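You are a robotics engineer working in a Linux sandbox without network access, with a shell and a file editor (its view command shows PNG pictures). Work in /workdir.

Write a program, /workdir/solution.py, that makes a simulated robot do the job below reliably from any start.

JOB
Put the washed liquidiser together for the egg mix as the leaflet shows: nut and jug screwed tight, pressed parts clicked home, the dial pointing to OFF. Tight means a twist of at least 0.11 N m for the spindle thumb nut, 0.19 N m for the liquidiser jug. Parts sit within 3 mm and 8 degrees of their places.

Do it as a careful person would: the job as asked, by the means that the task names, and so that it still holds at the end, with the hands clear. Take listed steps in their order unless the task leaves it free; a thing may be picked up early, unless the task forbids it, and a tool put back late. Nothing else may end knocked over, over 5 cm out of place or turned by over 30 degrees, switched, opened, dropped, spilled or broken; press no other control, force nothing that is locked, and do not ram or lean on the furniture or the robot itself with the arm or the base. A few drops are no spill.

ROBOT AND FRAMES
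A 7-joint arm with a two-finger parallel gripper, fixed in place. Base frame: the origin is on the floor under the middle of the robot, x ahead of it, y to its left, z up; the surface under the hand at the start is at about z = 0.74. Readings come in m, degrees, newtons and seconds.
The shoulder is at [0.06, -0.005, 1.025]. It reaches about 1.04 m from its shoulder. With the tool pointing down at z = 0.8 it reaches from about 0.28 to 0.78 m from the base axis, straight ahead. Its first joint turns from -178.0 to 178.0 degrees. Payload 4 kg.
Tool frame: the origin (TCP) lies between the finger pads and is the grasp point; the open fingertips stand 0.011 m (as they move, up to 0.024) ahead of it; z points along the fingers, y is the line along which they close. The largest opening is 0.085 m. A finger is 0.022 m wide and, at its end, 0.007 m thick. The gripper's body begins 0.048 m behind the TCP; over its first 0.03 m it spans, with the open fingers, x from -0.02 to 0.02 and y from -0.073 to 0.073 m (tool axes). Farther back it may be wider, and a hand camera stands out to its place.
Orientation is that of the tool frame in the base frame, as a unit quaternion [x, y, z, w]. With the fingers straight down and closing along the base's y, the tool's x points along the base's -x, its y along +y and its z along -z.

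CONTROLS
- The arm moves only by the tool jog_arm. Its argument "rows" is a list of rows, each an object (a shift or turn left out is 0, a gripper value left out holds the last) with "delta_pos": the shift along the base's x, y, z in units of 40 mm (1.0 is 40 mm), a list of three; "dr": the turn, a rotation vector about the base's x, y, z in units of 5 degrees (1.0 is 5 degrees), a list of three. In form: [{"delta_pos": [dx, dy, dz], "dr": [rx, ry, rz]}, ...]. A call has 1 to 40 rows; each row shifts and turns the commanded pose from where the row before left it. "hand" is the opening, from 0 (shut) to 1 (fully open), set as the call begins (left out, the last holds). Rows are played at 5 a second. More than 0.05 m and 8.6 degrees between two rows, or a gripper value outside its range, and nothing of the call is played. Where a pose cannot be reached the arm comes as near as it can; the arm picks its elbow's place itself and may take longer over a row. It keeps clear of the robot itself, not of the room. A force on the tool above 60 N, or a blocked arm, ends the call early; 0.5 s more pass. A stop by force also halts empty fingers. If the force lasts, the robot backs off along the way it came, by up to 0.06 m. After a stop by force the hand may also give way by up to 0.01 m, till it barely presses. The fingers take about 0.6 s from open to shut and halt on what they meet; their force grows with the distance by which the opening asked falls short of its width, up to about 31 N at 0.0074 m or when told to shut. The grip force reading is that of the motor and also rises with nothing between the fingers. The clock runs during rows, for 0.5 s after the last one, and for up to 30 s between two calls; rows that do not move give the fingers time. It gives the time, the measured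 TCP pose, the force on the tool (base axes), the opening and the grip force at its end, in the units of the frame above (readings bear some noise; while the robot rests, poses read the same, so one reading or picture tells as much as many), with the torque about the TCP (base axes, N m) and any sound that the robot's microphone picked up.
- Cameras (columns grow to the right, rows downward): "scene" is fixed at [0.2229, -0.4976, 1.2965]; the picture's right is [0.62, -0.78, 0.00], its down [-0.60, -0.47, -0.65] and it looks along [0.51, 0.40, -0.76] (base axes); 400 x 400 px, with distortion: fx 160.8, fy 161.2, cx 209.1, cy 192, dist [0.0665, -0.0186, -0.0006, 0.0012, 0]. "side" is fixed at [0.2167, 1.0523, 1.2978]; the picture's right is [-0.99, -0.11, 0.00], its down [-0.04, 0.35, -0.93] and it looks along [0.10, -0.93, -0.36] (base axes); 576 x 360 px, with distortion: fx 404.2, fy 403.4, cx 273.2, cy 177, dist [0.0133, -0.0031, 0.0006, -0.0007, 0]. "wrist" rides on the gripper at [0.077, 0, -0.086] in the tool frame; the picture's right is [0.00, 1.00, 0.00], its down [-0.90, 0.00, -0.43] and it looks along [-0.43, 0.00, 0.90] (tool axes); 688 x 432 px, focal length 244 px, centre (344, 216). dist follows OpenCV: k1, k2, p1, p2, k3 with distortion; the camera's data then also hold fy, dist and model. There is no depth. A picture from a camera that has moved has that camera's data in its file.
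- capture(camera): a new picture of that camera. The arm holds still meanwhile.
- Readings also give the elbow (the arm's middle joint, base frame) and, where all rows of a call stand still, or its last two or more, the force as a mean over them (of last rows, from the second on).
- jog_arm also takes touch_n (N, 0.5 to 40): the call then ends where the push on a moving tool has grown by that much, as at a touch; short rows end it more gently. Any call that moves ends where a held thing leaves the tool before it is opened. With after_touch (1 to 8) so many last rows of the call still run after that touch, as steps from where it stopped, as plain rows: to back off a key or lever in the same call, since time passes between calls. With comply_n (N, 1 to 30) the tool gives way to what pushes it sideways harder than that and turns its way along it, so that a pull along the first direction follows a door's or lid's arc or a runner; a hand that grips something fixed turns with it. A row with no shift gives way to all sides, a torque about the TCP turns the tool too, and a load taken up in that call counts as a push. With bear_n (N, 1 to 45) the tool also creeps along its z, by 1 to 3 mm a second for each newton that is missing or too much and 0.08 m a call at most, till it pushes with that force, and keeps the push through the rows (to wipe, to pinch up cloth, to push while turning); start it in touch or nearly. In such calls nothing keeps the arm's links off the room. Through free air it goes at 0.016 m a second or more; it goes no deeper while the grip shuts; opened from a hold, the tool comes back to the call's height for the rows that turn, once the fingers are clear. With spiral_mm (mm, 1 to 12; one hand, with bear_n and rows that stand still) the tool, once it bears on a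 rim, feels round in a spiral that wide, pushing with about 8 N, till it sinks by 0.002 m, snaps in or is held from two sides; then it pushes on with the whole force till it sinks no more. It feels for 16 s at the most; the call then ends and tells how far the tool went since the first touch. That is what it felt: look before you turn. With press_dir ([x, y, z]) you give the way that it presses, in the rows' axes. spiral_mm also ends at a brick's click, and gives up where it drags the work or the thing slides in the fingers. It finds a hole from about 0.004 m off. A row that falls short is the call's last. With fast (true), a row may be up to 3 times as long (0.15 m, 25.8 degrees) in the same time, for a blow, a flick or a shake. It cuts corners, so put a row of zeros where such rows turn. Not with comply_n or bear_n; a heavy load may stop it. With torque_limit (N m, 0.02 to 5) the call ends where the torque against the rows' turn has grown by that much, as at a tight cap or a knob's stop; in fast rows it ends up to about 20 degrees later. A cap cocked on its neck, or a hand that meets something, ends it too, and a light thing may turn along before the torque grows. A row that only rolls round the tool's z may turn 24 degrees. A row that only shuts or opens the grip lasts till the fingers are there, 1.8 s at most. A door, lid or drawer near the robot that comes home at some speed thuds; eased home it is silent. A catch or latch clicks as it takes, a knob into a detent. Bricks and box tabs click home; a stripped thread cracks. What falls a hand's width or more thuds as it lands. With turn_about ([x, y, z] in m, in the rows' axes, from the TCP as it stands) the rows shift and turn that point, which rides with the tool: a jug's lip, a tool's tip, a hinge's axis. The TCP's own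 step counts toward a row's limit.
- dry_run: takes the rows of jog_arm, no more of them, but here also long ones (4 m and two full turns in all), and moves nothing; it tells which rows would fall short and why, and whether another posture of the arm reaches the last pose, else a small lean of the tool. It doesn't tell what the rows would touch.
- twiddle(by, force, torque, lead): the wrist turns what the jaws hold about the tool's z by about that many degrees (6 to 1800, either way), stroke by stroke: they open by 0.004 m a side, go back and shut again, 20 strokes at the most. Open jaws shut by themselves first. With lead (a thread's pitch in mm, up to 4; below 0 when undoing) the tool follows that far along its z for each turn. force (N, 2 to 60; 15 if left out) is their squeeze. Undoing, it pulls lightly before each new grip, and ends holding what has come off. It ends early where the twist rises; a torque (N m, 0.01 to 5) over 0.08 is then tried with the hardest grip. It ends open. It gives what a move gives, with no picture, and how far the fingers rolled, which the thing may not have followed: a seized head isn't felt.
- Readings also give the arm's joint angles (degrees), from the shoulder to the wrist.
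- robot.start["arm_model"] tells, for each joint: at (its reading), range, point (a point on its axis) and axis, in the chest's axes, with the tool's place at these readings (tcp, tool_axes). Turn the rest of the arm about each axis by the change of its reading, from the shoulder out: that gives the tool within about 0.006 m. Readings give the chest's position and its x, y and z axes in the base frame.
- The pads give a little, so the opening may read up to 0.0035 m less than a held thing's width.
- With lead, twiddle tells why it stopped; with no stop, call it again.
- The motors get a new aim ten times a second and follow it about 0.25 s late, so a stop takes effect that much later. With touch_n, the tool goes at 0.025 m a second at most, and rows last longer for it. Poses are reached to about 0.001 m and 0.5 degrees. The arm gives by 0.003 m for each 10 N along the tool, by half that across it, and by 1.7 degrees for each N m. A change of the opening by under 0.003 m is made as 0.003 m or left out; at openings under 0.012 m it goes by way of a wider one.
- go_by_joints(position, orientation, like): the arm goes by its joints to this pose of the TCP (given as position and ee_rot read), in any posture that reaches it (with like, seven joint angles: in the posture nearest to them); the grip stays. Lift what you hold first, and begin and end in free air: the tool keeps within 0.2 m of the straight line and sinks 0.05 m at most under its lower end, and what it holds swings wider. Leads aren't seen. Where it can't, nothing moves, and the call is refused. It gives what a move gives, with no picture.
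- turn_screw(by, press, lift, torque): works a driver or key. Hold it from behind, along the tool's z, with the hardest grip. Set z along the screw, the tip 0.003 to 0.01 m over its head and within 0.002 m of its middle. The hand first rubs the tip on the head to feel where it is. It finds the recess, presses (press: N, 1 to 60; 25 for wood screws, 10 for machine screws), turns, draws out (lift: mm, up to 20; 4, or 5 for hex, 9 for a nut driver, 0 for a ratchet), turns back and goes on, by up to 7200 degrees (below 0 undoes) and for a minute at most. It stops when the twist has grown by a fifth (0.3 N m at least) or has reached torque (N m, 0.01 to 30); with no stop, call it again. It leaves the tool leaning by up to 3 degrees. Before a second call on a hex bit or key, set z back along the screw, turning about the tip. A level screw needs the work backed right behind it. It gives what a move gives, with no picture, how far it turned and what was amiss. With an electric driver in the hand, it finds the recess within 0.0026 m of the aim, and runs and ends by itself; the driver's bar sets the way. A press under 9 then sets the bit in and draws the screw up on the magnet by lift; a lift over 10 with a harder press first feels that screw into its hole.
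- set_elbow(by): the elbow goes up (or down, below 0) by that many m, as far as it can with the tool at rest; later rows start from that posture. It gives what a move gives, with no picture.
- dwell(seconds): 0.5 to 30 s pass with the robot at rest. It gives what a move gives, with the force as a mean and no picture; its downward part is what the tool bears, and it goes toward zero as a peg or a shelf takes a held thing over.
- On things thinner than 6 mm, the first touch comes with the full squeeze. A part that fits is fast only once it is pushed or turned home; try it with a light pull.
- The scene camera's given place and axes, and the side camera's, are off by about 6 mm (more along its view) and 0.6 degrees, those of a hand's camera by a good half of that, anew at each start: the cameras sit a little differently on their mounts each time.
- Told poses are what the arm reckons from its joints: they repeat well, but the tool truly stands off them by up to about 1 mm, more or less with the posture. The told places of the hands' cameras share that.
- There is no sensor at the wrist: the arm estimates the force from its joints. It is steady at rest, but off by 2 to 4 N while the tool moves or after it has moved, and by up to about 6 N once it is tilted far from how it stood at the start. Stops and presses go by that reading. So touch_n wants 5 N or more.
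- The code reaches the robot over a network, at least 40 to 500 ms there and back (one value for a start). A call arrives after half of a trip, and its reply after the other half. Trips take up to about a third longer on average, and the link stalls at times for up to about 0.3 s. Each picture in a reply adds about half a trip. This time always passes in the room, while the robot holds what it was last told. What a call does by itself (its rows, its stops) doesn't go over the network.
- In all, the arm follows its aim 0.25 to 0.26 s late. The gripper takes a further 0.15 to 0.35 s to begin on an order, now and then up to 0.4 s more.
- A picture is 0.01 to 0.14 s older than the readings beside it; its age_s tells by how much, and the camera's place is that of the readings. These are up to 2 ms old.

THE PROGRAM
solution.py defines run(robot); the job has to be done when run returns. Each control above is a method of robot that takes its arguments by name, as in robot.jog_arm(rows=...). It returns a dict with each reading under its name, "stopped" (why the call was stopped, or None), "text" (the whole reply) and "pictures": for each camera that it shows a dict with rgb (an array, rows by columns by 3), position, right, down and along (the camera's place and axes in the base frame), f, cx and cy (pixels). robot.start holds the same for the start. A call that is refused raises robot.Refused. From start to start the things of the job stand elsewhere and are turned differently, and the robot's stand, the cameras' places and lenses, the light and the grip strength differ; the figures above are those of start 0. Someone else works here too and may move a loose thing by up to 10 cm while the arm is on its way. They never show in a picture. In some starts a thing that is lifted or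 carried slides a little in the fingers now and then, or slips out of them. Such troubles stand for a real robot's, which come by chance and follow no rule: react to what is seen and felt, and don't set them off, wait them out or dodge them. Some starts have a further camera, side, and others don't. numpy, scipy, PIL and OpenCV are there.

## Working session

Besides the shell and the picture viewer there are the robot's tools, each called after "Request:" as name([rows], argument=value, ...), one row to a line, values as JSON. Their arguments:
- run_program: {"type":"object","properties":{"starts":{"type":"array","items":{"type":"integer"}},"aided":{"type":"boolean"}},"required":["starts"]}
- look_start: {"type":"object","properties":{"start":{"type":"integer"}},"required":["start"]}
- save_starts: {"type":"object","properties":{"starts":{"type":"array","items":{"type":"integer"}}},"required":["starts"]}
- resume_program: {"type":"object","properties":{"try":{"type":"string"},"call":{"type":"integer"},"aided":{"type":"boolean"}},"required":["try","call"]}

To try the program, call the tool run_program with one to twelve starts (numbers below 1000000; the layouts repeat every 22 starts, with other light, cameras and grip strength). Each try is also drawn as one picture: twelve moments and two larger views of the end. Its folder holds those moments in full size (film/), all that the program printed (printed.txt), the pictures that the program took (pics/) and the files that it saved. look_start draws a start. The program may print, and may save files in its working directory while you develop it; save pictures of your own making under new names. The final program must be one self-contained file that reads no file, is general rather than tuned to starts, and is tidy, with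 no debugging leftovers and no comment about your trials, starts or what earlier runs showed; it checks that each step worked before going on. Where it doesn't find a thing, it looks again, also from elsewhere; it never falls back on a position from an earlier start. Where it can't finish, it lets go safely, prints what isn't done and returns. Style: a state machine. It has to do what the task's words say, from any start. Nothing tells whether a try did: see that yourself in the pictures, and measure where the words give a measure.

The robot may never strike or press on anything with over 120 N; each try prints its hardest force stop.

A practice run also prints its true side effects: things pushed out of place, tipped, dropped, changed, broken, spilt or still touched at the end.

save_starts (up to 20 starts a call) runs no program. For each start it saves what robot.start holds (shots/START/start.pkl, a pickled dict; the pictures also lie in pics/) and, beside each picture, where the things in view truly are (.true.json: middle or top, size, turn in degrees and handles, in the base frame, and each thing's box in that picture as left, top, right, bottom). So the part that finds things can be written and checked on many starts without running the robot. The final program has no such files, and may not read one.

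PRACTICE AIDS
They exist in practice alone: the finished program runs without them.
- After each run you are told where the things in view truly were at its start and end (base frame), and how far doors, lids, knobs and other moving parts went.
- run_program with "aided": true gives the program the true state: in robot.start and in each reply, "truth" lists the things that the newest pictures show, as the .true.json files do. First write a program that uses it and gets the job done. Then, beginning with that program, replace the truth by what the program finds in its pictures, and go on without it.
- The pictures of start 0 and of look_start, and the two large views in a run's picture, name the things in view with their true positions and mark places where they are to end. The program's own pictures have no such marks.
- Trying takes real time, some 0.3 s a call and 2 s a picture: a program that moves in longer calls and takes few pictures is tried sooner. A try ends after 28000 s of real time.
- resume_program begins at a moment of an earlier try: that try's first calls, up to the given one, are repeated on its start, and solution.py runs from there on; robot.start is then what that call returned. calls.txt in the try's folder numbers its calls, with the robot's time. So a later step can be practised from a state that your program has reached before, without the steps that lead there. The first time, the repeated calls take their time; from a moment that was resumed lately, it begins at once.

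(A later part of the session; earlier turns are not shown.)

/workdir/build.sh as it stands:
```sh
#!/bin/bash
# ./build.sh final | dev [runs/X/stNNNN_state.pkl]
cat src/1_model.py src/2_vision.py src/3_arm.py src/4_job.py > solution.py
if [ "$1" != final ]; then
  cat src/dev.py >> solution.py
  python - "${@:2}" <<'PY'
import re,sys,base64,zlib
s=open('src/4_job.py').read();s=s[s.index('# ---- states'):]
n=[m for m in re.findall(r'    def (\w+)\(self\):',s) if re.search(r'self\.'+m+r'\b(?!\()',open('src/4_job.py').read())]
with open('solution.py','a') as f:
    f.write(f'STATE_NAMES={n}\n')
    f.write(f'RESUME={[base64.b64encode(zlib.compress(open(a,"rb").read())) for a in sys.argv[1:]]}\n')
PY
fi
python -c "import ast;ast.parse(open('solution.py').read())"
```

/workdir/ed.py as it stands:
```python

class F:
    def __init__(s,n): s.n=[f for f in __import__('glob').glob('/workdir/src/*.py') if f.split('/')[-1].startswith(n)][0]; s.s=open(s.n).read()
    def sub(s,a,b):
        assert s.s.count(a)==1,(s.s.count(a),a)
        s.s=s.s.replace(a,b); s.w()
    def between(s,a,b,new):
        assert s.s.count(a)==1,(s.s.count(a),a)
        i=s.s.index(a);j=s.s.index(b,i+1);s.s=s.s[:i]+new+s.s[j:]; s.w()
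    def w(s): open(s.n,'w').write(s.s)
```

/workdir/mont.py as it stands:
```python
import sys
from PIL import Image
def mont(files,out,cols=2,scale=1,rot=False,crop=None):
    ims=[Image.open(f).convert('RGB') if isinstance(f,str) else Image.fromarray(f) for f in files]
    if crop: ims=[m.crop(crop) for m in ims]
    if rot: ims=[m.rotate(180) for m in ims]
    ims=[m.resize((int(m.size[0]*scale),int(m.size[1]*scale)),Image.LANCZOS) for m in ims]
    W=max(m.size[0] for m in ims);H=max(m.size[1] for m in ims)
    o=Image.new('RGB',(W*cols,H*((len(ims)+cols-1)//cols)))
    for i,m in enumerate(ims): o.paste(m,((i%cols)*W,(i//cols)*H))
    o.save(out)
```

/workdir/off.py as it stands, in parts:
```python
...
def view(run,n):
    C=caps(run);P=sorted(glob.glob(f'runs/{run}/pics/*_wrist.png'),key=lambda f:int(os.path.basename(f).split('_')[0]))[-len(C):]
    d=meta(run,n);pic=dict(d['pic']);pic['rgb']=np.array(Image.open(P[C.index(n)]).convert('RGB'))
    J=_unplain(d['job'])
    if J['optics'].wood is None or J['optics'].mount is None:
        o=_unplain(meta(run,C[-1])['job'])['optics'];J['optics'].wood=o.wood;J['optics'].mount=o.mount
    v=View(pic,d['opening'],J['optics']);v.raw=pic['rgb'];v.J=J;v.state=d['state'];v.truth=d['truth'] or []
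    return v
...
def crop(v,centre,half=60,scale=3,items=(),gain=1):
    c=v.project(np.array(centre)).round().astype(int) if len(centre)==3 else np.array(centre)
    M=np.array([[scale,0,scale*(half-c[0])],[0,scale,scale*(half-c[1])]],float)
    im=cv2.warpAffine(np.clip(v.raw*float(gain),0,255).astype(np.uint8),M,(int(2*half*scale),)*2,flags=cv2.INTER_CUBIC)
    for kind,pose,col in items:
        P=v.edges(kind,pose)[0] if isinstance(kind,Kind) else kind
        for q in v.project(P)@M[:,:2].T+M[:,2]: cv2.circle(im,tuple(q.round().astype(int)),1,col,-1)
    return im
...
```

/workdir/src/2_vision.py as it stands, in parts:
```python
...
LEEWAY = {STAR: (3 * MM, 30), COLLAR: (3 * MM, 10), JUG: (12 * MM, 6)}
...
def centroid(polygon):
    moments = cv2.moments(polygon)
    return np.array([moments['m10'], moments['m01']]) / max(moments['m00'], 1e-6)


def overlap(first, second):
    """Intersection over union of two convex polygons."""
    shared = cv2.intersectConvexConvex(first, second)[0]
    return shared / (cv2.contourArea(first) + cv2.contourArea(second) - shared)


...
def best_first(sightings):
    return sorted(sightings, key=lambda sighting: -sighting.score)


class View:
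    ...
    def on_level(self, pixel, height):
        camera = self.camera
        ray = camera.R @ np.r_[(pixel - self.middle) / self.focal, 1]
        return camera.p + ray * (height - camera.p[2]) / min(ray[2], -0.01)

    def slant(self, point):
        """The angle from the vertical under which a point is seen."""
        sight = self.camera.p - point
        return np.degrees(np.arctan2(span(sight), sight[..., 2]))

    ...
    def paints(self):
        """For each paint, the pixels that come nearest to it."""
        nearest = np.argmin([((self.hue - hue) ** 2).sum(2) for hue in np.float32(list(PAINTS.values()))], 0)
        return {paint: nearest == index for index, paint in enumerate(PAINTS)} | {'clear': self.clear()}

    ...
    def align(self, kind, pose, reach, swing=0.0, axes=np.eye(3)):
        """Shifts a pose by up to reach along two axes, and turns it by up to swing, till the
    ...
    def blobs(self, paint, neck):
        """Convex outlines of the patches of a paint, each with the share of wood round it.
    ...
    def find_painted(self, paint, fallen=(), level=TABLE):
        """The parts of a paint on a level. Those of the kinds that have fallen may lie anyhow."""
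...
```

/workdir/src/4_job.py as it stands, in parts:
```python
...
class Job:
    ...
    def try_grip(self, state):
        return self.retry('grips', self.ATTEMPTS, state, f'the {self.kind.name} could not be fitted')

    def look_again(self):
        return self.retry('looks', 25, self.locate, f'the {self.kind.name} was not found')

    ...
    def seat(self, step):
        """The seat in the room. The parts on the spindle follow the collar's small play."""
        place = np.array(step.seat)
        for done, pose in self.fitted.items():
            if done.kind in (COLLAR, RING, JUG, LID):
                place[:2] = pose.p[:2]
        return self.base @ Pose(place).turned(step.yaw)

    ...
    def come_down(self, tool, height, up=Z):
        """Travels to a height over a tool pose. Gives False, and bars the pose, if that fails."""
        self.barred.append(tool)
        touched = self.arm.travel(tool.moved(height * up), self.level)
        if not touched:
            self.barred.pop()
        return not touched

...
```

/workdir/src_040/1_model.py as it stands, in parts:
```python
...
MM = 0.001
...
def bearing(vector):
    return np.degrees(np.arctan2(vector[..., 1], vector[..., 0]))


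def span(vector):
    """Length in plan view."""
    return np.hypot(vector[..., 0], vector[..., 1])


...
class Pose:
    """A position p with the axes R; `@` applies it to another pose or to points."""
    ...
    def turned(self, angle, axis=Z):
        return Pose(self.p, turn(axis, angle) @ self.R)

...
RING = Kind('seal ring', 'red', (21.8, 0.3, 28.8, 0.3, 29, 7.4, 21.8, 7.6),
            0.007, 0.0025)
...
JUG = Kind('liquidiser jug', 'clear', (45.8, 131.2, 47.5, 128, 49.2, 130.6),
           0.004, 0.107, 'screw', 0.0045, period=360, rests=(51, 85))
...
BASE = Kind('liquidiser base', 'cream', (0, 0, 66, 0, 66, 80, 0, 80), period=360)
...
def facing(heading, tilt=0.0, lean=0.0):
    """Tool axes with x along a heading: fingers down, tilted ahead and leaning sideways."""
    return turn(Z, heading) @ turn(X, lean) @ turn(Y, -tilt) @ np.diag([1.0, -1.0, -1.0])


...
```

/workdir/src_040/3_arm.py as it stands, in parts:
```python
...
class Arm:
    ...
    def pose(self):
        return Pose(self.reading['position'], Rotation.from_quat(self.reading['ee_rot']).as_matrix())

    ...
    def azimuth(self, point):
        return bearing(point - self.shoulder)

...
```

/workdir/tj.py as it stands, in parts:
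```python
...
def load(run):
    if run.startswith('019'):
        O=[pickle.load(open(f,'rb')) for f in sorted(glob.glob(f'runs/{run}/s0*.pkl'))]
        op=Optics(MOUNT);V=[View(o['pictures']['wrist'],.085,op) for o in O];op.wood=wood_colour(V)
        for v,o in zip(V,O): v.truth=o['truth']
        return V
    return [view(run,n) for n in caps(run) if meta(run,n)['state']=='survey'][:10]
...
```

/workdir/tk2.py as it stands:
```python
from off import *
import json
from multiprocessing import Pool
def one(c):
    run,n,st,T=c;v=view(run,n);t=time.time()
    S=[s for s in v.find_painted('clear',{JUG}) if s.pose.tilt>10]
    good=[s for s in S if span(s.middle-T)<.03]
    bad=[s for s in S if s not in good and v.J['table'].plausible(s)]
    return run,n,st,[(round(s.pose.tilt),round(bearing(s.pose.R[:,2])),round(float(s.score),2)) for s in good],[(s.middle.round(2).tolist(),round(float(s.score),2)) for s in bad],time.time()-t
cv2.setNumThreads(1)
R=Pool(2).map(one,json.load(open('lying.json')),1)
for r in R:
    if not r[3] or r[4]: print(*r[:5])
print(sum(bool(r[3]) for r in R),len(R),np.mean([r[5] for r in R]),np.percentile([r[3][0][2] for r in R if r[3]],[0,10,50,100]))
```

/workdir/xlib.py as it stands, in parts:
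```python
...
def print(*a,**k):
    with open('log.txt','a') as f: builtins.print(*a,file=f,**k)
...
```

```bash
cd /workdir && pgrep -fa tk2.py; diff -r src src_040 | head -40; cat > t.py <<'E'
from off import *
import cProfile,pstats
v=view('040_start127',512)
pr=cProfile.Profile();pr.enable()
S=v.find_painted('clear',{JUG})
pr.disable()
print([(s.middle,round(s.pose.tilt),round(bearing(s.pose.R[:,2])),s.score) for s in S])
pstats.Stats(pr).sort_stats('cumtime').print_stats(9)
E
OMP_NUM_THREADS=1 timeout 200 python t.py | cut -c1-140 | grep -v "^$"
```

```text
diff -r src/2_vision.py src_040/2_vision.py
106,114c106
<         return {paint: nearest == index for index, paint in enumerate(PAINTS)} | {'clear': self.clear()}
< 
<     def clear(self):
<         """The pixels where the wood, seen through the jug, turns grey but keeps its share of red."""
<         red = np.log(self.rgb[..., 0] + 4)
<         wood = (self.greyness < 0.2) * self.unhidden(3)
<         nearby = cv2.blur(red * wood, (151, 151)) / np.maximum(cv2.blur(wood, (151, 151)), 1e-3)
<         mask = np.uint8((self.greyness > 0.6) & (np.abs(red - nearby) < 0.35))
<         return cv2.medianBlur(mask, 7) > 0
---
>         return {'clear': self.greyness > 0.2} | {paint: nearest == index for index, paint in enumerate(PAINTS)}
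178,179c170,174
<             sound = paint == 'clear' or seen[window][grown].all()
<             if paint == 'grey':  # the fringe of a blue part looks grey, too
---
>             sound = seen[window][grown].all()
>             if paint == 'clear':  # it may be partly hidden, but the wood has to show through
>                 red = np.log(self.rgb[window][..., 0] + 4)
>                 sound = np.mean(np.abs(red[patch] - np.median(red[around])) < 0.3) > 0.8
>             elif paint == 'grey':  # the fringe of a blue part looks grey, too
206,207c201
<                 covers = [self.cover(kind, outline, guess)
<                           for kind in kinds if span(plan).max() > kind.radius - 0.015
---
>                 covers = [self.cover(kind, outline, guess) for kind in kinds
diff -r src/4_job.py src_040/4_job.py
31c31
<             empty = wood * (view.greyness < 0.2)
---
>             empty = wood * ~view.paints['clear']
[(array([ 0.124, -0.554,  0.783]), 85, 174, np.float64(0.11438377360027319))]
         647345 function calls (647343 primitive calls) in 31.987 seconds
   Ordered by: cumulative time
   List reduced from 190 to 9 due to restriction <9>
   ncalls  tottime  percall  cumtime  percall filename:lineno(function)
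        1    0.004    0.004   31.987   31.987 <string>:586(find_painted)
       48    2.600    0.054   30.781    0.641 <string>:535(align)
     2034    7.913    0.004   20.620    0.010 <string>:522(contrast)
     4724    4.339    0.001    6.961    0.001 <string>:465(project)
     9296    6.583    0.001    6.583    0.001 {method 'reduce' of 'numpy.ufunc' objects}
     4212    0.108    0.000    4.649    0.001 <string>:60(sample)
     6102    0.022    0.000    4.642    0.001 <string>:524(<genexpr>)
     4212    3.191    0.001    3.191    0.001 {remap}
```

```bash
cd /workdir && python - <<'E'
from ed import F
f=F('2')
f.between('''        fits = []
        for neck in (1, 5''','''        fits = best_first(fit for fit''','''        necks = (1, 5, 9, 15) if astray else (1,)
        fits, tried = [], []
        for outline, wood in (blob for neck in necks for blob in self.blobs(paint, neck)):
            foot = self.on_level(centroid(outline), level)
            if wood < least_wood or self.slant(foot) > 52 or any(overlap(outline, old) > 0.9 for old in tried):
                continue
            tried.append(outline)
            plan = np.array([self.on_level(pixel, level) for pixel in outline]) - foot
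            upright = Pose(foot).turned(bearing(plan[span(plan).argmax()]))
            covers = [self.cover(kind, outline, guess)
                      for kind in kinds if span(plan).max() > kind.radius - 0.015
                      for guess in (resting_poses(kind, foot, 10) if kind in fallen else [upright])]
            fits += [self.align(cover.kind, cover.pose, *LEEWAY.get(cover.kind, (3 * MM, 0)))
                     for cover in best_first(covers)[:8]
                     if cover.score > (0.65 if paint in ('grey', 'clear') else 0.3)]
''')
f=F('4')
f.sub('''        if self.counts[self.step, 'searches']:
            self.table.fallen.add(self.kind)
''','''        searches = self.counts[self.step, 'searches']
        if searches:
            self.table.fallen.add(self.kind)
        if self.counts[self.step, 'grips'] and self.counts[self.step, 'base searches'] <= searches:
            self.counts[self.step, 'base searches'] = searches + 1
            return self.search_base
''')
E
(OMP_NUM_THREADS=1 OPENBLAS_NUM_THREADS=1 timeout 1700 python tk2.py > tk2.out 2>&1 &) ; sleep 560; cat tk2.out
```

```text
(no output)
```

```bash
cd /workdir && for i in $(seq 56); do pgrep -f tk2.py >/dev/null || break; sleep 10; done; cat tk2.out | cut -c1-160
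```

```text
032_start51 435 locate [(85, -93, 0.09)] [([0.37, -0.56, 0.78], 0.11)]
032_start51 466 survey [(85, -92, 0.12)] [([0.63, -0.59, 0.8], 0.12), ([0.38, -0.57, 0.8], 0.12)]
032_start51 474 survey [] [([0.29, -0.52, 0.8], 0.09)]
036_start14 52 locate [] []
036_start14 57 survey [] []
036_start14 59 survey [] []
036_start16 52 locate [(85, -4, 0.09)] [([0.69, -0.04, 0.78], 0.1)]
036_start16 57 survey [] [([0.67, -0.08, 0.8], 0.2)]
036_start16 59 survey [] []
036_start16 61 survey [(85, 37, 0.1)] [([0.67, -0.05, 0.78], 0.15)]
036_start16 135 survey [] [([0.63, -0.08, 0.78], 0.12)]
036_start16 139 survey [] []
036_start16 149 survey [] [([0.7, -0.03, 0.78], 0.18)]
036_start17 71 survey [] []
036_start17 342 survey [] [([0.41, -0.53, 0.8], 0.15)]
036_start17 344 survey [] []
036_start17 363 survey [] [([0.42, -0.5, 0.78], 0.24)]
036_start5 52 locate [(85, -12, 0.08)] [([0.64, -0.13, 0.78], 0.08)]
036_start5 55 survey [(85, -16, 0.11)] [([0.58, -0.17, 0.78], 0.1)]
036_start5 59 survey [(85, -11, 0.08)] [([0.64, -0.13, 0.78], 0.17)]
036_start5 69 survey [] [([0.64, -0.14, 0.78], 0.14), ([0.68, -0.44, 0.78], 0.13)]
037_start14 52 locate [] []
037_start14 57 survey [] []
037_start14 59 survey [] []
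037_start16 52 locate [] []
037_start16 57 survey [] []
038_start17 55 survey [] []
038_start17 99 locate [] []
039_start14 52 locate [] []
039_start14 57 survey [] []
039_start14 59 survey [] []
039_start14 61 survey [] []
039_start21 52 locate [] []
039_start21 57 survey [] [([0.85, -0.09, 0.78], 0.1)]
039_start21 61 survey [] [([0.83, -0.1, 0.78], 0.12)]
040_start127 486 locate [] [([0.4, -0.55, 0.8], 0.08)]
115 144 10.105416551232338 [0.08 0.1  0.11 0.2 ]
```

```bash
cd /workdir && cat > t.py <<'E'
from off import *
import json
C={(c[0],c[1]):c[3] for c in json.load(open('lying.json'))}
rows=[]
for k in (('036_start14',57),('037_start16',52),('038_start17',99),('036_start16',57),('039_start21',52),('036_start17',71),('037_start14',52),('032_start51',474),('036_start17',344)):
    v=view(*k);a=crop(v,C[k],100,1)
    v.raw=np.stack([(v.greyness>.2)*255,(v.greyness>.6)*255,v.paints['clear']*255],-1).astype(np.uint8)
    rows.append(np.hstack([a,crop(v,C[k],100,1)]))
Image.fromarray(np.vstack([np.hstack(rows[i:i+3]) for i in (0,3,6)])).save('v.png')
E
python t.py
```

```text
(no output)
```

View /workdir/v.png

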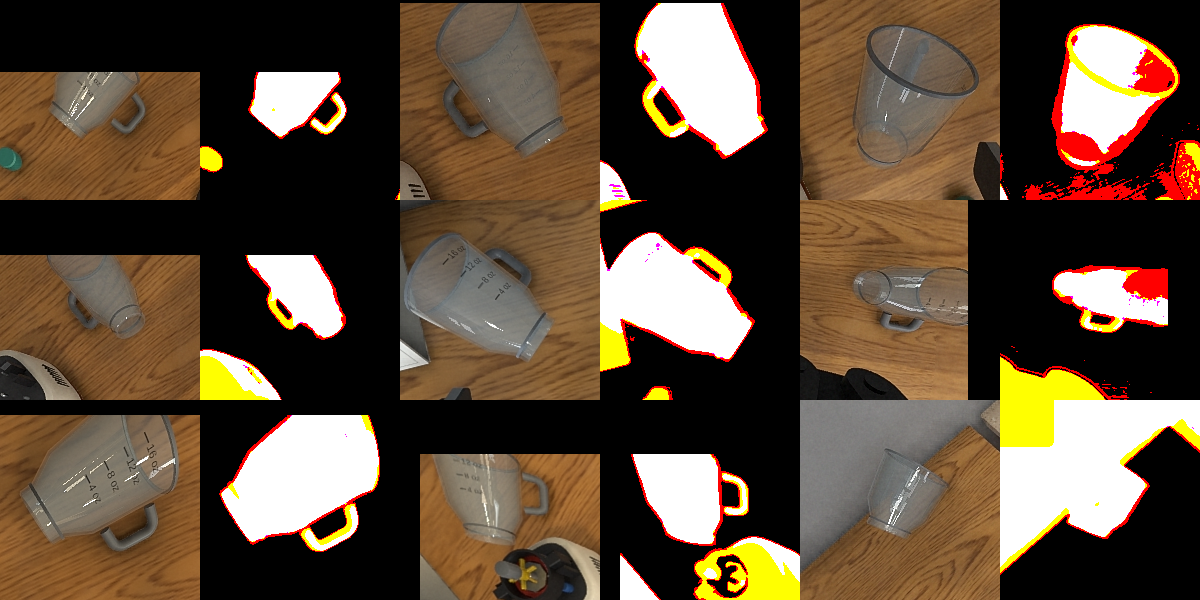

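```bash
cd /workdir && python - <<'E'
from ed import F
f=F('2')
f.sub("(self.greyness > 0.6) &","(self.greyness > 0.35) &")
f.sub("if fit.score > 0.08)\n        return [fit","if fit.score > (0.07 if paint == 'clear' else 0.08))\n        return [fit")
f=F('4')
f.sub('''        return span(sighting.middle - self.base_place) > BASE.radius and (''','''        return span(sighting.middle - self.base_place) > BASE.radius + sighting.kind.radius / 2 and (''')
E
(OMP_NUM_THREADS=1 OPENBLAS_NUM_THREADS=1 timeout 2400 python tk2.py > tk2.out 2>&1 &)
ls runs/040_start127/st04[78]* runs/040_start112/st031*; ./build.sh dev runs/040_start127/st0479_locate.pkl runs/040_start112/st0312_locate.pkl; sed -n 477,480p runs/040_start127/calls.txt | cut -c1-100
```

```text
runs/040_start112/st0312_locate.pkl
runs/040_start112/st0319_locate.pkl
runs/040_start112/st0319_survey.pkl
runs/040_start127/st0474_take.pkl
runs/040_start127/st0477_line_up.pkl
runs/040_start127/st0478_back_off.pkl
runs/040_start127/st0478_lost.pkl
runs/040_start127/st0479_locate.pkl
runs/040_start127/st0486_locate.pkl
runs/040_start127/st0486_survey.pkl
477 1178.8 s jog_arm
478 1180.2 s jog_arm
479 1180.9 s jog_arm
480 1181.7 s jog_arm
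```

Request:
resume_program(try="040_start127", call=479, aided=true)

```text
start 127: the program ran to its end; ended at 1599 s after 166 calls; force stops 0; side effects: none; picture: runs/041_start127/film.png
truly, at the start (base frame, m): liquidiser base middle [0.428, -0.494, 0.798], turned 47.0 degrees; jug collar middle [0.595, -0.442, 0.765], turned -70.0 degrees; seal ring middle [0.613, -0.02, 0.744], turned -151.0 degrees; frothing disc middle [0.791, -0.31, 0.746], turned -50.0 degrees; egg beater star middle [0.529, -0.19, 0.746], turned -157.0 degrees; drive gear middle [0.661, -0.313, 0.746], turned -47.0 degrees; rubber buffer middle [0.367, -0.369, 0.746], turned 180.0 degrees; rubber buffer middle [0.467, -0.344, 0.746], turned -49.0 degrees; rubber buffer middle [0.721, -0.072, 0.746], turned 47.0 degrees; rubber buffer middle [0.496, -0.362, 0.746], turned 179.0 degrees; spindle thumb nut middle [0.728, -0.402, 0.748], turned 52.0 degrees; liquidiser jug middle [0.269, -0.62, 0.806], turned 28.0 degrees; jug lid middle [0.138, -0.461, 0.754], turned 64.0 degrees; filler stopper middle [0.172, -0.57, 0.752], turned -58.0 degrees; speed dial middle [0.39, -0.27, 0.749], turned -122.0 degrees
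truly, at the end (base frame, m): liquidiser base middle [0.428, -0.494, 0.798], turned 47.0 degrees; jug collar middle [0.405, -0.474, 0.863], turned -134.0 degrees; seal ring middle [0.403, -0.475, 0.847], turned 161.0 degrees; frothing disc middle [0.404, -0.474, 0.857], turned -75.0 degrees; liquidiser jug middle [0.417, -0.461, 0.918], turned 48.0 degrees; jug lid middle [0.405, -0.474, 0.99], turned 93.0 degrees; filler stopper middle [0.405, -0.474, 1.007], turned 7.0 degrees; speed dial middle [0.464, -0.554, 0.793], turned 46.0 degrees; pulse button middle [0.498, -0.518, 0.792], turned 131.0 degrees
The liquidiser is put together.
```

Request:
resume_program(try="040_start112", call=312, aided=true)

```text
start 112: the program ran to its end; ended at 1347 s after 240 calls; force stops 0; side effects: none; picture: runs/042_start112/film.png
truly, at the start (base frame, m): liquidiser base middle [0.645, -0.177, 0.798], turned -98.0 degrees; jug collar middle [0.6, 0.165, 0.765], turned 44.0 degrees; seal ring middle [0.609, 0.322, 0.744], turned 107.0 degrees; frothing disc middle [0.594, 0.037, 0.746], turned 39.0 degrees; egg beater star middle [0.68, 0.417, 0.746], turned 62.0 degrees; drive gear middle [0.712, -0.045, 0.746], turned -129.0 degrees; rubber buffer middle [0.585, -0.042, 0.746], turned -148.0 degrees; rubber buffer middle [0.758, -0.072, 0.746], turned -24.0 degrees; rubber buffer middle [0.531, 0.305, 0.746], turned 178.0 degrees; rubber buffer middle [0.724, 0.141, 0.746], turned -177.0 degrees; spindle thumb nut middle [0.783, 0.325, 0.748], turned -159.0 degrees; liquidiser jug middle [0.704, -0.345, 0.806], turned -94.0 degrees; jug lid middle [0.435, -0.57, 0.754], turned 165.0 degrees; filler stopper middle [0.838, -0.183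, 0.752], turned 32.0 degrees; speed dial middle [0.437, -0.272, 0.749], turned 73.0 degrees; pulse button middle [0.384, -0.321, 0.747], turned 104.0 degrees
truly, at the end (base frame, m): liquidiser base middle [0.645, -0.177, 0.798], turned -98.0 degrees; jug collar middle [0.675, -0.182, 0.863], turned 82.0 degrees; seal ring middle [0.676, -0.183, 0.847], turned 56.0 degrees; frothing disc middle [0.594, 0.037, 0.746], turned 39.0 degrees; egg beater star middle [0.68, 0.417, 0.746], turned 62.0 degrees; drive gear middle [0.675, -0.181, 0.831], turned -180.0 degrees; rubber buffer middle [0.656, -0.155, 0.832], turned 108.0 degrees; spindle thumb nut middle [0.783, 0.325, 0.748], turned -159.0 degrees; liquidiser jug middle [0.704, -0.345, 0.806], turned -94.0 degrees; jug lid middle [0.435, -0.57, 0.754], turned 165.0 degrees; filler stopper middle [0.838, -0.183, 0.752], turned 32.0 degrees; speed dial middle [0.58, -0.148, 0.793], turned -98.0 degrees; pulse button middle [0.573, -0.198, 0.792], turned 126.0 degrees; leaflet middle [0.93, 0.144, 0.873], turned -93.0 degrees
Stopped: the seal ring could not be fitted. Not fitted: seal ring, frothing disc, egg beater star, spindle thumb nut, liquidiser jug, jug lid, filler stopper.
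```

```bash
cd /workdir; python sm.py 041 | cut -c1-300; python sm.py 042 | cut -c1-300; sed -n '/STATE search_base/,$p' runs/042_start112/log.txt | grep -v "jog {} \|go_" | cut -c1-170 | head -34; tail -n 30 tk2.out | cut -c1-130
```

```text
041_start127  jug@479:ll<SB486>lSlatt<PUT528>latuijgjgjrc[367].. stopper@644:<BACK644>
     END 15 None real 535
042_start112  ring@312:ll<SB319>al<SB337>al<SB355>al<SB373>al<SB391>atl<SB410>al<SB428>al<SB446>atl<SB465>attl<SB486>al<SB504>al<SB522>al<SB540>a<BACK551>
     END 8 the seal ring could not be fitted real 387
STATE search_base ring call 319 real 10 cpu 5
     . 323 jog {'touch_n': 12} t 795.3 [0.639, -0.171, 0.9403] F [-0.5, 1.2, -1.1] w 0.0853 0.1 j [-16, 31, 0, 90, 0, 38, 1]
   fit 324 base 0.36 shift [0.9 0.3] err [1.8 1.1 0. ] yaw 0.1 tilt 0
   fit 324 ring 0.25 shift [0.9 0.4] err [1.7 1.8 1.3] yaw 0.0 tilt 0
   fit 324 ring 0.25 shift [0. 0.] err [1.7 1.8 1.3] yaw 0.0 tilt 0
STATE approach ring call 324 real 15 cpu 5
     . 325 jog {'hand': 0.141} t 801.8 [0.639, -0.171, 0.9402] F [-0.4, 1.1, -1.1] w 0.0115 0.2 j [-16, 31, 0, 90, 0, 38, 1]
     . 329 jog {'touch_n': 12} t 809.4 [0.6771, -0.1818, 0.8901] F [0.2, 0.9, 1.1] w 0.0115 0.1 j [-16, 54, 2, 50, -2, 76, -3]
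     . 330 jog {'touch_n': 7} t 811.9 [0.6768, -0.1818, 0.8751] F [-0.2, 1.9, 1.5] w 0.0115 0.1 j [-16, 54, 2, 52, -2, 74, -3] stopped in row 6: touch
STATE locate ring call 330 real 27 cpu 8
     . 332 jog {'hand': 1.0} t 815.4 [0.6772, -0.1816, 0.9396] F [0.1, 2.5, 0.1] w 0.0848 0.0 j [-16, 52, 2, 44, -2, 84, -3]
     . 336 jog {'touch_n': 12} t 821.2 [0.6395, -0.1713, 0.9406] F [-0.5, 0.6, 0.8] w 0.0848 0.1 j [-16, 31, 1, 89, -1, 38, 1]
STATE search_base ring call 337 real 37 cpu 12
     . 341 jog {'touch_n': 12} t 831.7 [0.64, -0.1709, 0.9402] F [-0.4, 1.4, -0.1] w 0.0848 0.0 j [-16, 31, 1, 90, -1, 37, 1]
   fit 342 base 0.35 shift [-0.2  0.4] err [1.6 1.5 0. ] yaw 0.2 tilt 0
   fit 342 ring 0.25 shift [0.1 0.2] err [1.8 1.9 1.3] yaw 0.0 tilt 0
   fit 342 ring 0.25 shift [0. 0.] err [1.8 1.9 1.3] yaw 0.0 tilt 0
STATE approach ring call 342 real 42 cpu 12
     . 343 jog {'hand': 0.141} t 837.9 [0.64, -0.1709, 0.9401] F [-0.5, 1.4, -0.2] w 0.012 0.0 j [-16, 31, 1, 90, -1, 37, 1]
     . 347 jog {'touch_n': 12} t 846.8 [0.6773, -0.1818, 0.8899] F [1.1, 1.4, 0.6] w 0.012 0.0 j [-17, 54, -1, 50, 1, 76, 26]
     . 348 jog {'touch_n': 7} t 849.2 [0.677, -0.1814, 0.8752] F [0.9, 3.0, 1.2] w 0.012 0.0 j [-17, 54, -1, 52, 1, 74, 26] stopped in row 6: touch
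STATE locate ring call 348 real 54 cpu 16
     . 350 jog {'hand': 1.0} t 852.8 [0.6772, -0.1818, 0.94] F [1.4, 1.3, 0.4] w 0.0848 0.1 j [-17, 52, -1, 45, 1, 83, 26]
     . 354 jog {'touch_n': 12} t 859.8 [0.6397, -0.1709, 0.9404] F [-0.1, 2.2, -0.5] w 0.0848 0.1 j [-17, 31, 0, 90, 0, 37, 0]
STATE search_base ring call 355 real 65 cpu 20
     . 359 jog {'touch_n': 12} t 870.4 [0.6401, -0.1708, 0.9396] F [-0.2, 2.2, -0.6] w 0.0848 0.1 j [-17, 31, 0, 90, 0, 37, 1]
   fit 360 base 0.36 shift [ 0.  -0.4] err [1.6 1.1 0. ] yaw 0.1 tilt 0
   fit 360 ring 0.25 shift [ 0.3 -0.3] err [1.8 1.7 1.3] yaw 0.0 tilt 0
   fit 360 ring 0.25 shift [0. 0.] err [1.8 1.7 1.3] yaw 0.0 tilt 0
STATE approach ring call 360 real 70 cpu 20
     . 361 jog {'hand': 0.141} t 876.9 [0.6401, -0.1708, 0.9396] F [-0.4, 2.2, -0.6] w 0.012 0.0 j [-17, 31, 0, 90, 0, 37, 1]
     . 365 jog {'touch_n': 12} t 886.2 [0.6773, -0.1821, 0.8904] F [-0.3, 1.7, -0.6] w 0.012 0.0 j [-16, 54, 3, 50, -2, 76, -32]
     . 366 jog {'touch_n': 7} t 888.6 [0.6768, -0.1814, 0.8751] F [-0.4, 1.8, 0.9] w 0.012 0.2 j [-16, 54, 3, 52, -2, 74, -32] stopped in row 6: touch
STATE locate ring call 366 real 83 cpu 23
036_start16 52 locate [(85, -4, 0.09)] [([0.66, -0.06, 0.8], 0.09)]
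036_start16 57 survey [] [([0.67, -0.08, 0.8], 0.2)]
036_start16 59 survey [] [([0.68, -0.04, 0.78], 0.22)]
036_start16 61 survey [(85, 37, 0.1)] [([0.67, -0.05, 0.78], 0.15)]
036_start16 135 survey [] [([0.63, -0.08, 0.78], 0.12)]
036_start16 139 survey [] [([0.68, -0.04, 0.78], 0.21)]
036_start16 149 survey [] [([0.7, -0.03, 0.78], 0.18)]
036_start17 342 survey [] [([0.41, -0.53, 0.8], 0.14)]
036_start17 344 survey [] []
036_start17 363 survey [] [([0.42, -0.5, 0.78], 0.23)]
036_start5 52 locate [(85, -13, 0.08)] [([0.64, -0.13, 0.78], 0.08)]
036_start5 55 survey [(85, -16, 0.11)] [([0.58, -0.17, 0.78], 0.1)]
036_start5 59 survey [(85, -11, 0.08)] [([0.61, -0.13, 0.8], 0.14)]
036_start5 69 survey [(85, -11, 0.13)] [([0.64, -0.14, 0.78], 0.14)]
037_start14 55 survey [(85, -82, 0.17)] [([0.66, -0.3, 0.8], 0.07)]
037_start14 57 survey [] []
037_start16 52 locate [] []
037_start16 57 survey [] []
038_start17 55 survey [] []
039_start14 52 locate [] []
039_start14 57 survey [] []
039_start14 59 survey [] []
039_start14 61 survey [] [([0.76, -0.24, 0.78], 0.07)]
039_start2 57 locate [(85, 15, 0.12)] [([0.93, -0.06, 0.78], 0.08)]
039_start21 52 locate [] []
039_start21 57 survey [] []
039_start21 61 survey [] [([0.82, -0.1, 0.78], 0.13)]
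040_start127 486 locate [] []
040_start127 491 survey [(85, 175, 0.13)] [([0.31, -0.09, 0.78], 0.07)]
121 144 13.755302419265112 [0.08 0.1  0.11 0.2 ]
```

```bash
cd /workdir && python - <<'E'
from ed import F
f=F('4')
if "in the fingers' way" not in f.s:
    f.sub('''            if self.part:
                return self.approach
        return self.look_again()

    def inspect''','''            if self.part and self.kind is RING:  # the spindle's boss is in the fingers' way, so it stays there
                self.come_down(Pose(seat.p, facing(self.arm.azimuth(seat.p))), 0.075)
                return self.try_grip(self.check)
            if self.part:
                return self.approach
        return self.look_again()

    def inspect''')
E
./build.sh dev runs/040_start112/st0312_locate.pkl
```

```text
(no output)
```

Request:
resume_program(try="040_start112", call=312, aided=true)

```text
start 112: the program ran to its end; ended at 2216 s after 475 calls; force stops 0; side effects: none; picture: runs/043_start112/film.png
truly, at the start (base frame, m): liquidiser base middle [0.645, -0.177, 0.798], turned -98.0 degrees; jug collar middle [0.6, 0.165, 0.765], turned 44.0 degrees; seal ring middle [0.609, 0.322, 0.744], turned 107.0 degrees; frothing disc middle [0.594, 0.037, 0.746], turned 39.0 degrees; egg beater star middle [0.68, 0.417, 0.746], turned 62.0 degrees; drive gear middle [0.712, -0.045, 0.746], turned -129.0 degrees; rubber buffer middle [0.585, -0.042, 0.746], turned -148.0 degrees; rubber buffer middle [0.758, -0.072, 0.746], turned -24.0 degrees; rubber buffer middle [0.531, 0.305, 0.746], turned 178.0 degrees; rubber buffer middle [0.724, 0.141, 0.746], turned -177.0 degrees; spindle thumb nut middle [0.783, 0.325, 0.748], turned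 -159.0 degrees; liquidiser jug middle [0.704, -0.345, 0.806], turned -94.0 degrees; jug lid middle [0.435, -0.57, 0.754], turned 165.0 degrees; filler stopper middle [0.838, -0.183, 0.752], turned 32.0 degrees; speed dial middle [0.437, -0.272, 0.749], turned 73.0 degrees; pulse button middle [0.384, -0.321, 0.747], turned 104.0 degrees
truly, at the end (base frame, m): liquidiser base middle [0.645, -0.177, 0.798], turned -98.0 degrees; jug collar middle [0.676, -0.182, 0.863], turned 82.0 degrees; seal ring middle [0.677, -0.182, 0.847], turned 57.0 degrees; frothing disc middle [0.676, -0.182, 0.857], turned 4.0 degrees; egg beater star middle [0.676, -0.182, 0.87], turned 20.0 degrees; spindle thumb nut middle [0.676, -0.182, 0.885], turned -143.0 degrees; liquidiser jug middle [0.674, -0.2, 0.918], turned -95.0 degrees; jug lid middle [0.676, -0.182, 0.99], turned -157.0 degrees; filler stopper middle [0.676, -0.182, 1.007], turned 36.0 degrees; speed dial middle [0.58, -0.148, 0.793], turned -98.0 degrees
The liquidiser is put together.
```

```bash
cd /workdir; python sm.py 043 | cut -c1-500; ./build.sh dev
```

```text
043_start112  ring@312:ll<SB319>c. star@356:lat<PUT370>latuir(0.1)c nut@405:lat<PUT419>latuin(6.0)gngngnc[2188].. jug@480:latuijgjgjgjrc[356]. stopper@570:latu<LOST585>ll<INSP598>at<PUT617>l<INSP631>at<PUT650>l<INSP664>at<PUT683>l<INSP697>atui<PUT737>l<INSP751>atuip(1.7)rc stopper@786:<BACK786>
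     . 585 jog {} t 1588.0 [0.8361, -0.1815, 0.9445] stopped in row 4: the held thing left the tool; the commanded pose is now the measured one
     END 15 None real 1164
```

Request:
run_program(starts=[110,111,113,114,115,116,122,123])

```text
start 110: the program ran to its end; ended at 1732 s after 621 calls; force stops 0; side effects: none; picture: runs/044_start110/film.png
truly, at the start (base frame, m): liquidiser base middle [0.651, -0.149, 0.798], turned -95.0 degrees; jug collar middle [0.617, 0.131, 0.765], turned 28.0 degrees; seal ring middle [0.484, 0.112, 0.744], turned 72.0 degrees; frothing disc middle [0.602, 0.017, 0.746], turned -67.0 degrees; egg beater star middle [0.723, 0.135, 0.746], turned 140.0 degrees; drive gear middle [0.661, 0.264, 0.746], turned 70.0 degrees; rubber buffer middle [0.709, 0.326, 0.746], turned 128.0 degrees; rubber buffer middle [0.476, 0.222, 0.746], turned 9.0 degrees; rubber buffer middle [0.507, 0.257, 0.746], turned -62.0 degrees; rubber buffer middle [0.472, 0.307, 0.746], turned -63.0 degrees; spindle thumb nut middle [0.57, 0.238, 0.748], turned -95.0 degrees; liquidiser jug middle [0.722, -0.325, 0.806], turned 7.0 degrees; jug lid middle [0.551, -0.557, 0.754], turned 31.0 degrees; filler stopper middle [0.781, -0.454, 0.752], turned -66.0 degrees; speed dial middle [0.425, -0.32, 0.749], turned 84.0 degrees; pulse button middle [0.476, -0.097, 0.747], turned 73.0 degrees
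truly, at the end (base frame, m): liquidiser base middle [0.651, -0.149, 0.798], turned -95.0 degrees; jug collar middle [0.682, -0.15, 0.863], turned 84.0 degrees; seal ring middle [0.683, -0.15, 0.847], turned 41.0 degrees; frothing disc middle [0.682, -0.15, 0.857], turned -84.0 degrees; egg beater star middle [0.682, -0.15, 0.87], turned 85.0 degrees; drive gear middle [0.682, -0.151, 0.831], turned 40.0 degrees; rubber buffer middle [0.703, -0.176, 0.832], turned 2.0 degrees; rubber buffer middle [0.657, -0.172, 0.832], turned -122.0 degrees; rubber buffer middle [0.661, -0.126, 0.832], turned 177.0 degrees; rubber buffer middle [0.707, -0.13, 0.832], turned 157.0 degrees; spindle thumb nut middle [0.682, -0.15, 0.885], turned -83.0 degrees; liquidiser jug middle [0.681, -0.168, 0.918], turned -94.0 degrees; jug lid middle [0.682, -0.15, 0.99], turned 64.0 degrees; filler stopper middle [0.682, -0.15, 1.007], turned -82.0 degrees; speed dial middle [0.585, -0.124, 0.793], turned -95.0 degrees; pulse button middle [0.58, -0.174, 0.792], turned 62.0 degrees
The liquidiser is put together.

start 111: the program ran to its end; ended at 1281 s after 515 calls; force stops 0; side effects: none; picture: runs/044_start111/film.png
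truly, at the start (base frame, m): liquidiser base middle [0.57, -0.149, 0.798], turned -86.0 degrees; jug collar middle [0.667, 0.203, 0.765], turned 43.0 degrees; seal ring middle [0.296, 0.122, 0.744], turned -3.0 degrees; frothing disc middle [0.627, 0.027, 0.746], turned 140.0 degrees; egg beater star middle [0.559, 0.238, 0.746], turned -134.0 degrees; rubber buffer middle [0.411, 0.08, 0.746], turned 119.0 degrees; rubber buffer middle [0.469, 0.112, 0.746], turned 83.0 degrees; rubber buffer middle [0.568, 0.119, 0.746], turned 86.0 degrees; rubber buffer middle [0.445, -0.052, 0.746], turned -114.0 degrees; spindle thumb nut middle [0.542, -0.002, 0.748], turned -108.0 degrees; liquidiser jug middle [0.663, -0.337, 0.806], turned -178.0 degrees; jug lid middle [0.415, -0.402, 0.754], turned 17.0 degrees; filler stopper middle [0.765, -0.217, 0.752], turned 37.0 degrees; speed dial middle [0.62, -0.043, 0.749], turned 1.0 degrees; pulse button middle [0.527, 0.093, 0.747], turned -171.0 degrees
truly, at the end (base frame, m): liquidiser base middle [0.57, -0.149, 0.798], turned -86.0 degrees; jug collar middle [0.601, -0.146, 0.863], turned 94.0 degrees; seal ring middle [0.602, -0.146, 0.847], turned -41.0 degrees; frothing disc middle [0.602, -0.146, 0.857], turned 126.0 degrees; egg beater star middle [0.601, -0.145, 0.87], turned -148.0 degrees; liquidiser jug middle [0.602, -0.164, 0.918], turned -88.0 degrees; jug lid middle [0.601, -0.146, 0.99], turned 51.0 degrees; filler stopper middle [0.601, -0.146, 1.007], turned 33.0 degrees; speed dial middle [0.501, -0.135, 0.793], turned -84.0 degrees; pulse button middle [0.505, -0.185, 0.792], turned 156.0 degrees
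The liquidiser is put together.

start 113: the program ran to its end; ended at 1270 s after 538 calls; force stops 0; side effects: none; picture: runs/044_start113/film.png
truly, at the start (base frame, m): liquidiser base middle [0.477, -0.225, 0.798], turned -102.0 degrees; jug collar middle [0.556, 0.191, 0.765], turned 174.0 degrees; seal ring middle [0.663, 0.17, 0.744], turned -97.0 degrees; frothing disc middle [0.394, 0.091, 0.746], turned -81.0 degrees; egg beater star middle [0.721, 0.406, 0.746], turned 91.0 degrees; drive gear middle [0.611, -0.061, 0.746], turned 35.0 degrees; rubber buffer middle [0.389, 0.201, 0.746], turned 135.0 degrees; rubber buffer middle [0.609, 0.258, 0.746], turned 49.0 degrees; rubber buffer middle [0.418, 0.33, 0.746], turned 155.0 degrees; rubber buffer middle [0.54, -0.032, 0.746], turned -123.0 degrees; spindle thumb nut middle [0.684, 0.314, 0.748], turned -105.0 degrees; liquidiser jug middle [0.746, -0.275, 0.806], turned 62.0 degrees; jug lid middle [0.542, -0.417, 0.754], turned 111.0 degrees; filler stopper middle [0.616, -0.525, 0.752], turned -75.0 degrees; speed dial middle [0.654, -0.156, 0.749], turned 30.0 degrees; pulse button middle [0.766, -0.092, 0.747], turned -161.0 degrees
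truly, at the end (base frame, m): liquidiser base middle [0.477, -0.225, 0.798], turned -102.0 degrees; jug collar middle [0.507, -0.229, 0.863], turned 78.0 degrees; seal ring middle [0.508, -0.23, 0.847], turned -137.0 degrees; frothing disc middle [0.508, -0.229, 0.857], turned -122.0 degrees; egg beater star middle [0.508, -0.229, 0.87], turned 19.0 degrees; spindle thumb nut middle [0.507, -0.229, 0.885], turned -116.0 degrees; liquidiser jug middle [0.503, -0.247, 0.918], turned -101.0 degrees; jug lid middle [0.507, -0.229, 0.99], turned 128.0 degrees; filler stopper middle [0.507, -0.229, 1.007], turned -56.0 degrees; speed dial middle [0.414, -0.192, 0.793], turned -102.0 degrees; pulse button middle [0.404, -0.241, 0.792], turned 179.0 degrees
The liquidiser is put together.

start 114: the program ran to its end; ended at 1307 s after 532 calls; force stops 0; side effects: none; picture: runs/044_start114/film.png
truly, at the start (base frame, m): liquidiser base middle [0.604, -0.174, 0.798], turned 101.0 degrees; jug collar middle [0.724, 0.16, 0.765], turned -38.0 degrees; seal ring middle [0.485, 0.264, 0.744], turned -98.0 degrees; frothing disc middle [0.601, 0.028, 0.746], turned -56.0 degrees; egg beater star middle [0.405, 0.108, 0.746], turned -158.0 degrees; drive gear middle [0.592, 0.293, 0.746], turned -156.0 degrees; rubber buffer middle [0.731, -0.008, 0.746], turned -58.0 degrees; rubber buffer middle [0.584, -0.052, 0.746], turned -66.0 degrees; rubber buffer middle [0.55, 0.168, 0.746], turned -34.0 degrees; rubber buffer middle [0.63, 0.33, 0.746], turned -85.0 degrees; spindle thumb nut middle [0.497, -0.047, 0.748], turned 160.0 degrees; liquidiser jug middle [0.824, -0.416, 0.806], turned 110.0 degrees; jug lid middle [0.558, -0.462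, 0.754], turned 89.0 degrees; filler stopper middle [0.525, -0.302, 0.752], turned 30.0 degrees; speed dial middle [0.768, -0.118, 0.749], turned 147.0 degrees; pulse button middle [0.707, -0.291, 0.747], turned -171.0 degrees
truly, at the end (base frame, m): liquidiser base middle [0.604, -0.174, 0.798], turned 101.0 degrees; jug collar middle [0.574, -0.182, 0.863], turned -80.0 degrees; seal ring middle [0.574, -0.182, 0.847], turned -147.0 degrees; frothing disc middle [0.575, -0.183, 0.857], turned -80.0 degrees; egg beater star middle [0.574, -0.182, 0.87], turned 159.0 degrees; drive gear middle [0.574, -0.18, 0.831], turned -171.0 degrees; spindle thumb nut middle [0.574, -0.182, 0.885], turned -166.0 degrees; liquidiser jug middle [0.567, -0.165, 0.918], turned 113.0 degrees; jug lid middle [0.574, -0.182, 0.99], turned 115.0 degrees; filler stopper middle [0.574, -0.182, 1.008], turned 102.0 degrees; speed dial middle [0.675, -0.179, 0.793], turned 101.0 degrees; pulse button middle [0.665, -0.13, 0.792], turned -175.0 degrees
The liquidiser is put together.

start 115: the program ran to its end; ended at 1252 s after 539 calls; force stops 0; side effects: none; picture: runs/044_start115/film.png
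truly, at the start (base frame, m): liquidiser base middle [0.597, -0.141, 0.798], turned -86.0 degrees; jug collar middle [0.565, 0.282, 0.765], turned -49.0 degrees; seal ring middle [0.649, 0.485, 0.744], turned 67.0 degrees; frothing disc middle [0.524, 0.092, 0.746], turned 22.0 degrees; egg beater star middle [0.693, 0.018, 0.746], turned -131.0 degrees; drive gear middle [0.462, -0.023, 0.746], turned -120.0 degrees; rubber buffer middle [0.449, 0.043, 0.746], turned 54.0 degrees; rubber buffer middle [0.335, 0.227, 0.746], turned -79.0 degrees; rubber buffer middle [0.594, 0.083, 0.746], turned 19.0 degrees; rubber buffer middle [0.67, 0.21, 0.746], turned -176.0 degrees; spindle thumb nut middle [0.473, 0.418, 0.748], turned -90.0 degrees; liquidiser jug middle [0.6, -0.337, 0.806], turned -124.0 degrees; jug lid middle [0.425, -0.505, 0.754], turned 43.0 degrees; filler stopper middle [0.409, -0.017, 0.752], turned 85.0 degrees; speed dial middle [0.439, -0.225, 0.749], turned -106.0 degrees; pulse button middle [0.437, -0.073, 0.747], turned 155.0 degrees
truly, at the end (base frame, m): liquidiser base middle [0.597, -0.141, 0.798], turned -86.0 degrees; jug collar middle [0.629, -0.138, 0.863], turned -86.0 degrees; seal ring middle [0.629, -0.138, 0.847], turned 25.0 degrees; frothing disc middle [0.629, -0.138, 0.857], turned 3.0 degrees; egg beater star middle [0.629, -0.138, 0.87], turned -146.0 degrees; drive gear middle [0.628, -0.139, 0.831], turned -110.0 degrees; rubber buffer middle [0.653, -0.16, 0.832], turned 168.0 degrees; spindle thumb nut middle [0.629, -0.138, 0.885], turned -96.0 degrees; liquidiser jug middle [0.631, -0.156, 0.918], turned -84.0 degrees; jug lid middle [0.629, -0.138, 0.99], turned 86.0 degrees; filler stopper middle [0.629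, -0.138, 1.007], turned 69.0 degrees; speed dial middle [0.528, -0.127, 0.793], turned -86.0 degrees; pulse button middle [0.531, -0.176, 0.792], turned 154.0 degrees; leaflet middle [0.864, 0.141, 0.873], turned -88.0 degrees
The liquidiser is put together.

start 116: the program ran to its end; ended at 1342 s after 567 calls; force stops 0; side effects: none; picture: runs/044_start116/film.png
truly, at the start (base frame, m): liquidiser base middle [0.571, 0.088, 0.798], turned -10.0 degrees; jug collar middle [0.667, 0.329, 0.765], turned -45.0 degrees; seal ring middle [0.4, 0.23, 0.744], turned 42.0 degrees; frothing disc middle [0.518, 0.456, 0.746], turned 146.0 degrees; egg beater star middle [0.609, 0.585, 0.746], turned 13.0 degrees; rubber buffer middle [0.325, 0.337, 0.746], turned 144.0 degrees; rubber buffer middle [0.35, 0.373, 0.746], turned -111.0 degrees; rubber buffer middle [0.466, 0.239, 0.746], turned 98.0 degrees; spindle thumb nut middle [0.411, 0.377, 0.748], turned 177.0 degrees; liquidiser jug middle [0.644, -0.202, 0.806], turned 6.0 degrees; jug lid middle [0.479, -0.281, 0.754], turned -111.0 degrees; filler stopper middle [0.581, -0.11, 0.752], turned -170.0 degrees; speed dial middle [0.448, -0.067, 0.749], turned 47.0 degrees; pulse button middle [0.693, -0.338, 0.747], turned 76.0 degrees
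truly, at the end (base frame, m): liquidiser base middle [0.571, 0.088, 0.798], turned -10.0 degrees; jug collar middle [0.576, 0.119, 0.863], turned -11.0 degrees; seal ring middle [0.577, 0.12, 0.847], turned 18.0 degrees; rubber buffer middle [0.604, 0.137, 0.832], turned -157.0 degrees; liquidiser jug middle [0.594, 0.116, 0.918], turned -10.0 degrees; jug lid middle [0.576, 0.119, 0.99], turned -60.0 degrees; filler stopper middle [0.576, 0.119, 1.007], turned -127.0 degrees; speed dial middle [0.541, 0.025, 0.793], turned -11.0 degrees; pulse button middle [0.59, 0.016, 0.792], turned 166.0 degrees; leaflet middle [0.876, 0.261, 0.873], turned -84.0 degrees
The liquidiser is put together.

start 122: the program ran to its end; ended at 1370 s after 568 calls; force stops 0; side effects: none; picture: runs/044_start122/film.png
truly, at the start (base frame, m): liquidiser base middle [0.498, -0.079, 0.798], turned -90.0 degrees; jug collar middle [0.673, 0.093, 0.765], turned 103.0 degrees; seal ring middle [0.308, 0.305, 0.744], turned 24.0 degrees; frothing disc middle [0.381, 0.202, 0.746], turned 130.0 degrees; egg beater star middle [0.617, 0.27, 0.746], turned -75.0 degrees; drive gear middle [0.49, 0.133, 0.746], turned -25.0 degrees; rubber buffer middle [0.453, 0.041, 0.746], turned -89.0 degrees; rubber buffer middle [0.625, 0.397, 0.746], turned 85.0 degrees; rubber buffer middle [0.555, 0.477, 0.746], turned -178.0 degrees; liquidiser jug middle [0.805, -0.195, 0.806], turned 177.0 degrees; jug lid middle [0.655, -0.368, 0.754], turned -118.0 degrees; filler stopper middle [0.637, -0.117, 0.752], turned -34.0 degrees; speed dial middle [0.538, -0.445, 0.749], turned 11.0 degrees; pulse button middle [0.659, -0.263, 0.747], turned -38.0 degrees
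truly, at the end (base frame, m): liquidiser base middle [0.498, -0.079, 0.798], turned -90.0 degrees; jug collar middle [0.529, -0.077, 0.863], turned 89.0 degrees; seal ring middle [0.53, -0.077, 0.847], turned -37.0 degrees; liquidiser jug middle [0.529, -0.095, 0.918], turned -90.0 degrees; jug lid middle [0.529, -0.077, 0.99], turned -92.0 degrees; filler stopper middle [0.529, -0.077, 1.007], turned -13.0 degrees; speed dial middle [0.43, -0.06, 0.793], turned -89.0 degrees
The liquidiser is put together.

start 123: the program ran to its end; ended at 1816 s after 740 calls; force stops 0; side effects: none; picture: runs/044_start123/film.png
truly, at the start (base frame, m): liquidiser base middle [0.371, -0.532, 0.798], turned 176.0 degrees; jug collar middle [0.61, -0.349, 0.765], turned -83.0 degrees; seal ring middle [0.541, -0.231, 0.744], turned 30.0 degrees; frothing disc middle [0.427, -0.212, 0.746], turned 128.0 degrees; egg beater star middle [0.646, -0.114, 0.746], turned 46.0 degrees; drive gear middle [0.741, -0.253, 0.746], turned -154.0 degrees; rubber buffer middle [0.552, -0.443, 0.746], turned -33.0 degrees; rubber buffer middle [0.748, -0.172, 0.746], turned -138.0 degrees; rubber buffer middle [0.505, -0.103, 0.746], turned 82.0 degrees; rubber buffer middle [0.543, -0.606, 0.746], turned -110.0 degrees; spindle thumb nut middle [0.697, -0.164, 0.748], turned 145.0 degrees; liquidiser jug middle [0.192, -0.772, 0.806], turned 73.0 degrees; jug lid middle [0.073, -0.449, 0.754], turned -75.0 degrees; filler stopper middle [0.064, -0.832, 0.752], turned -39.0 degrees; speed dial middle [0.304, -0.329, 0.749], turned 15.0 degrees
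truly, at the end (base frame, m): liquidiser base middle [0.371, -0.532, 0.798], turned 176.0 degrees; jug collar middle [0.371, -0.564, 0.863], turned 176.0 degrees; seal ring middle [0.372, -0.564, 0.847], turned -12.0 degrees; frothing disc middle [0.371, -0.565, 0.857], turned 97.0 degrees; egg beater star middle [0.371, -0.565, 0.87], turned -3.0 degrees; drive gear middle [0.369, -0.563, 0.831], turned 124.0 degrees; spindle thumb nut middle [0.371, -0.564, 0.885], turned 144.0 degrees; liquidiser jug middle [0.353, -0.562, 0.918], turned 175.0 degrees; jug lid middle [0.371, -0.564, 0.99], turned -42.0 degrees; filler stopper middle [0.371, -0.564, 1.007], turned 72.0 degrees; speed dial middle [0.395, -0.466, 0.793], turned 177.0 degrees; leaflet middle [0.734, -0.602, 0.873], turned -137.0 degrees
The liquidiser is put together.
```

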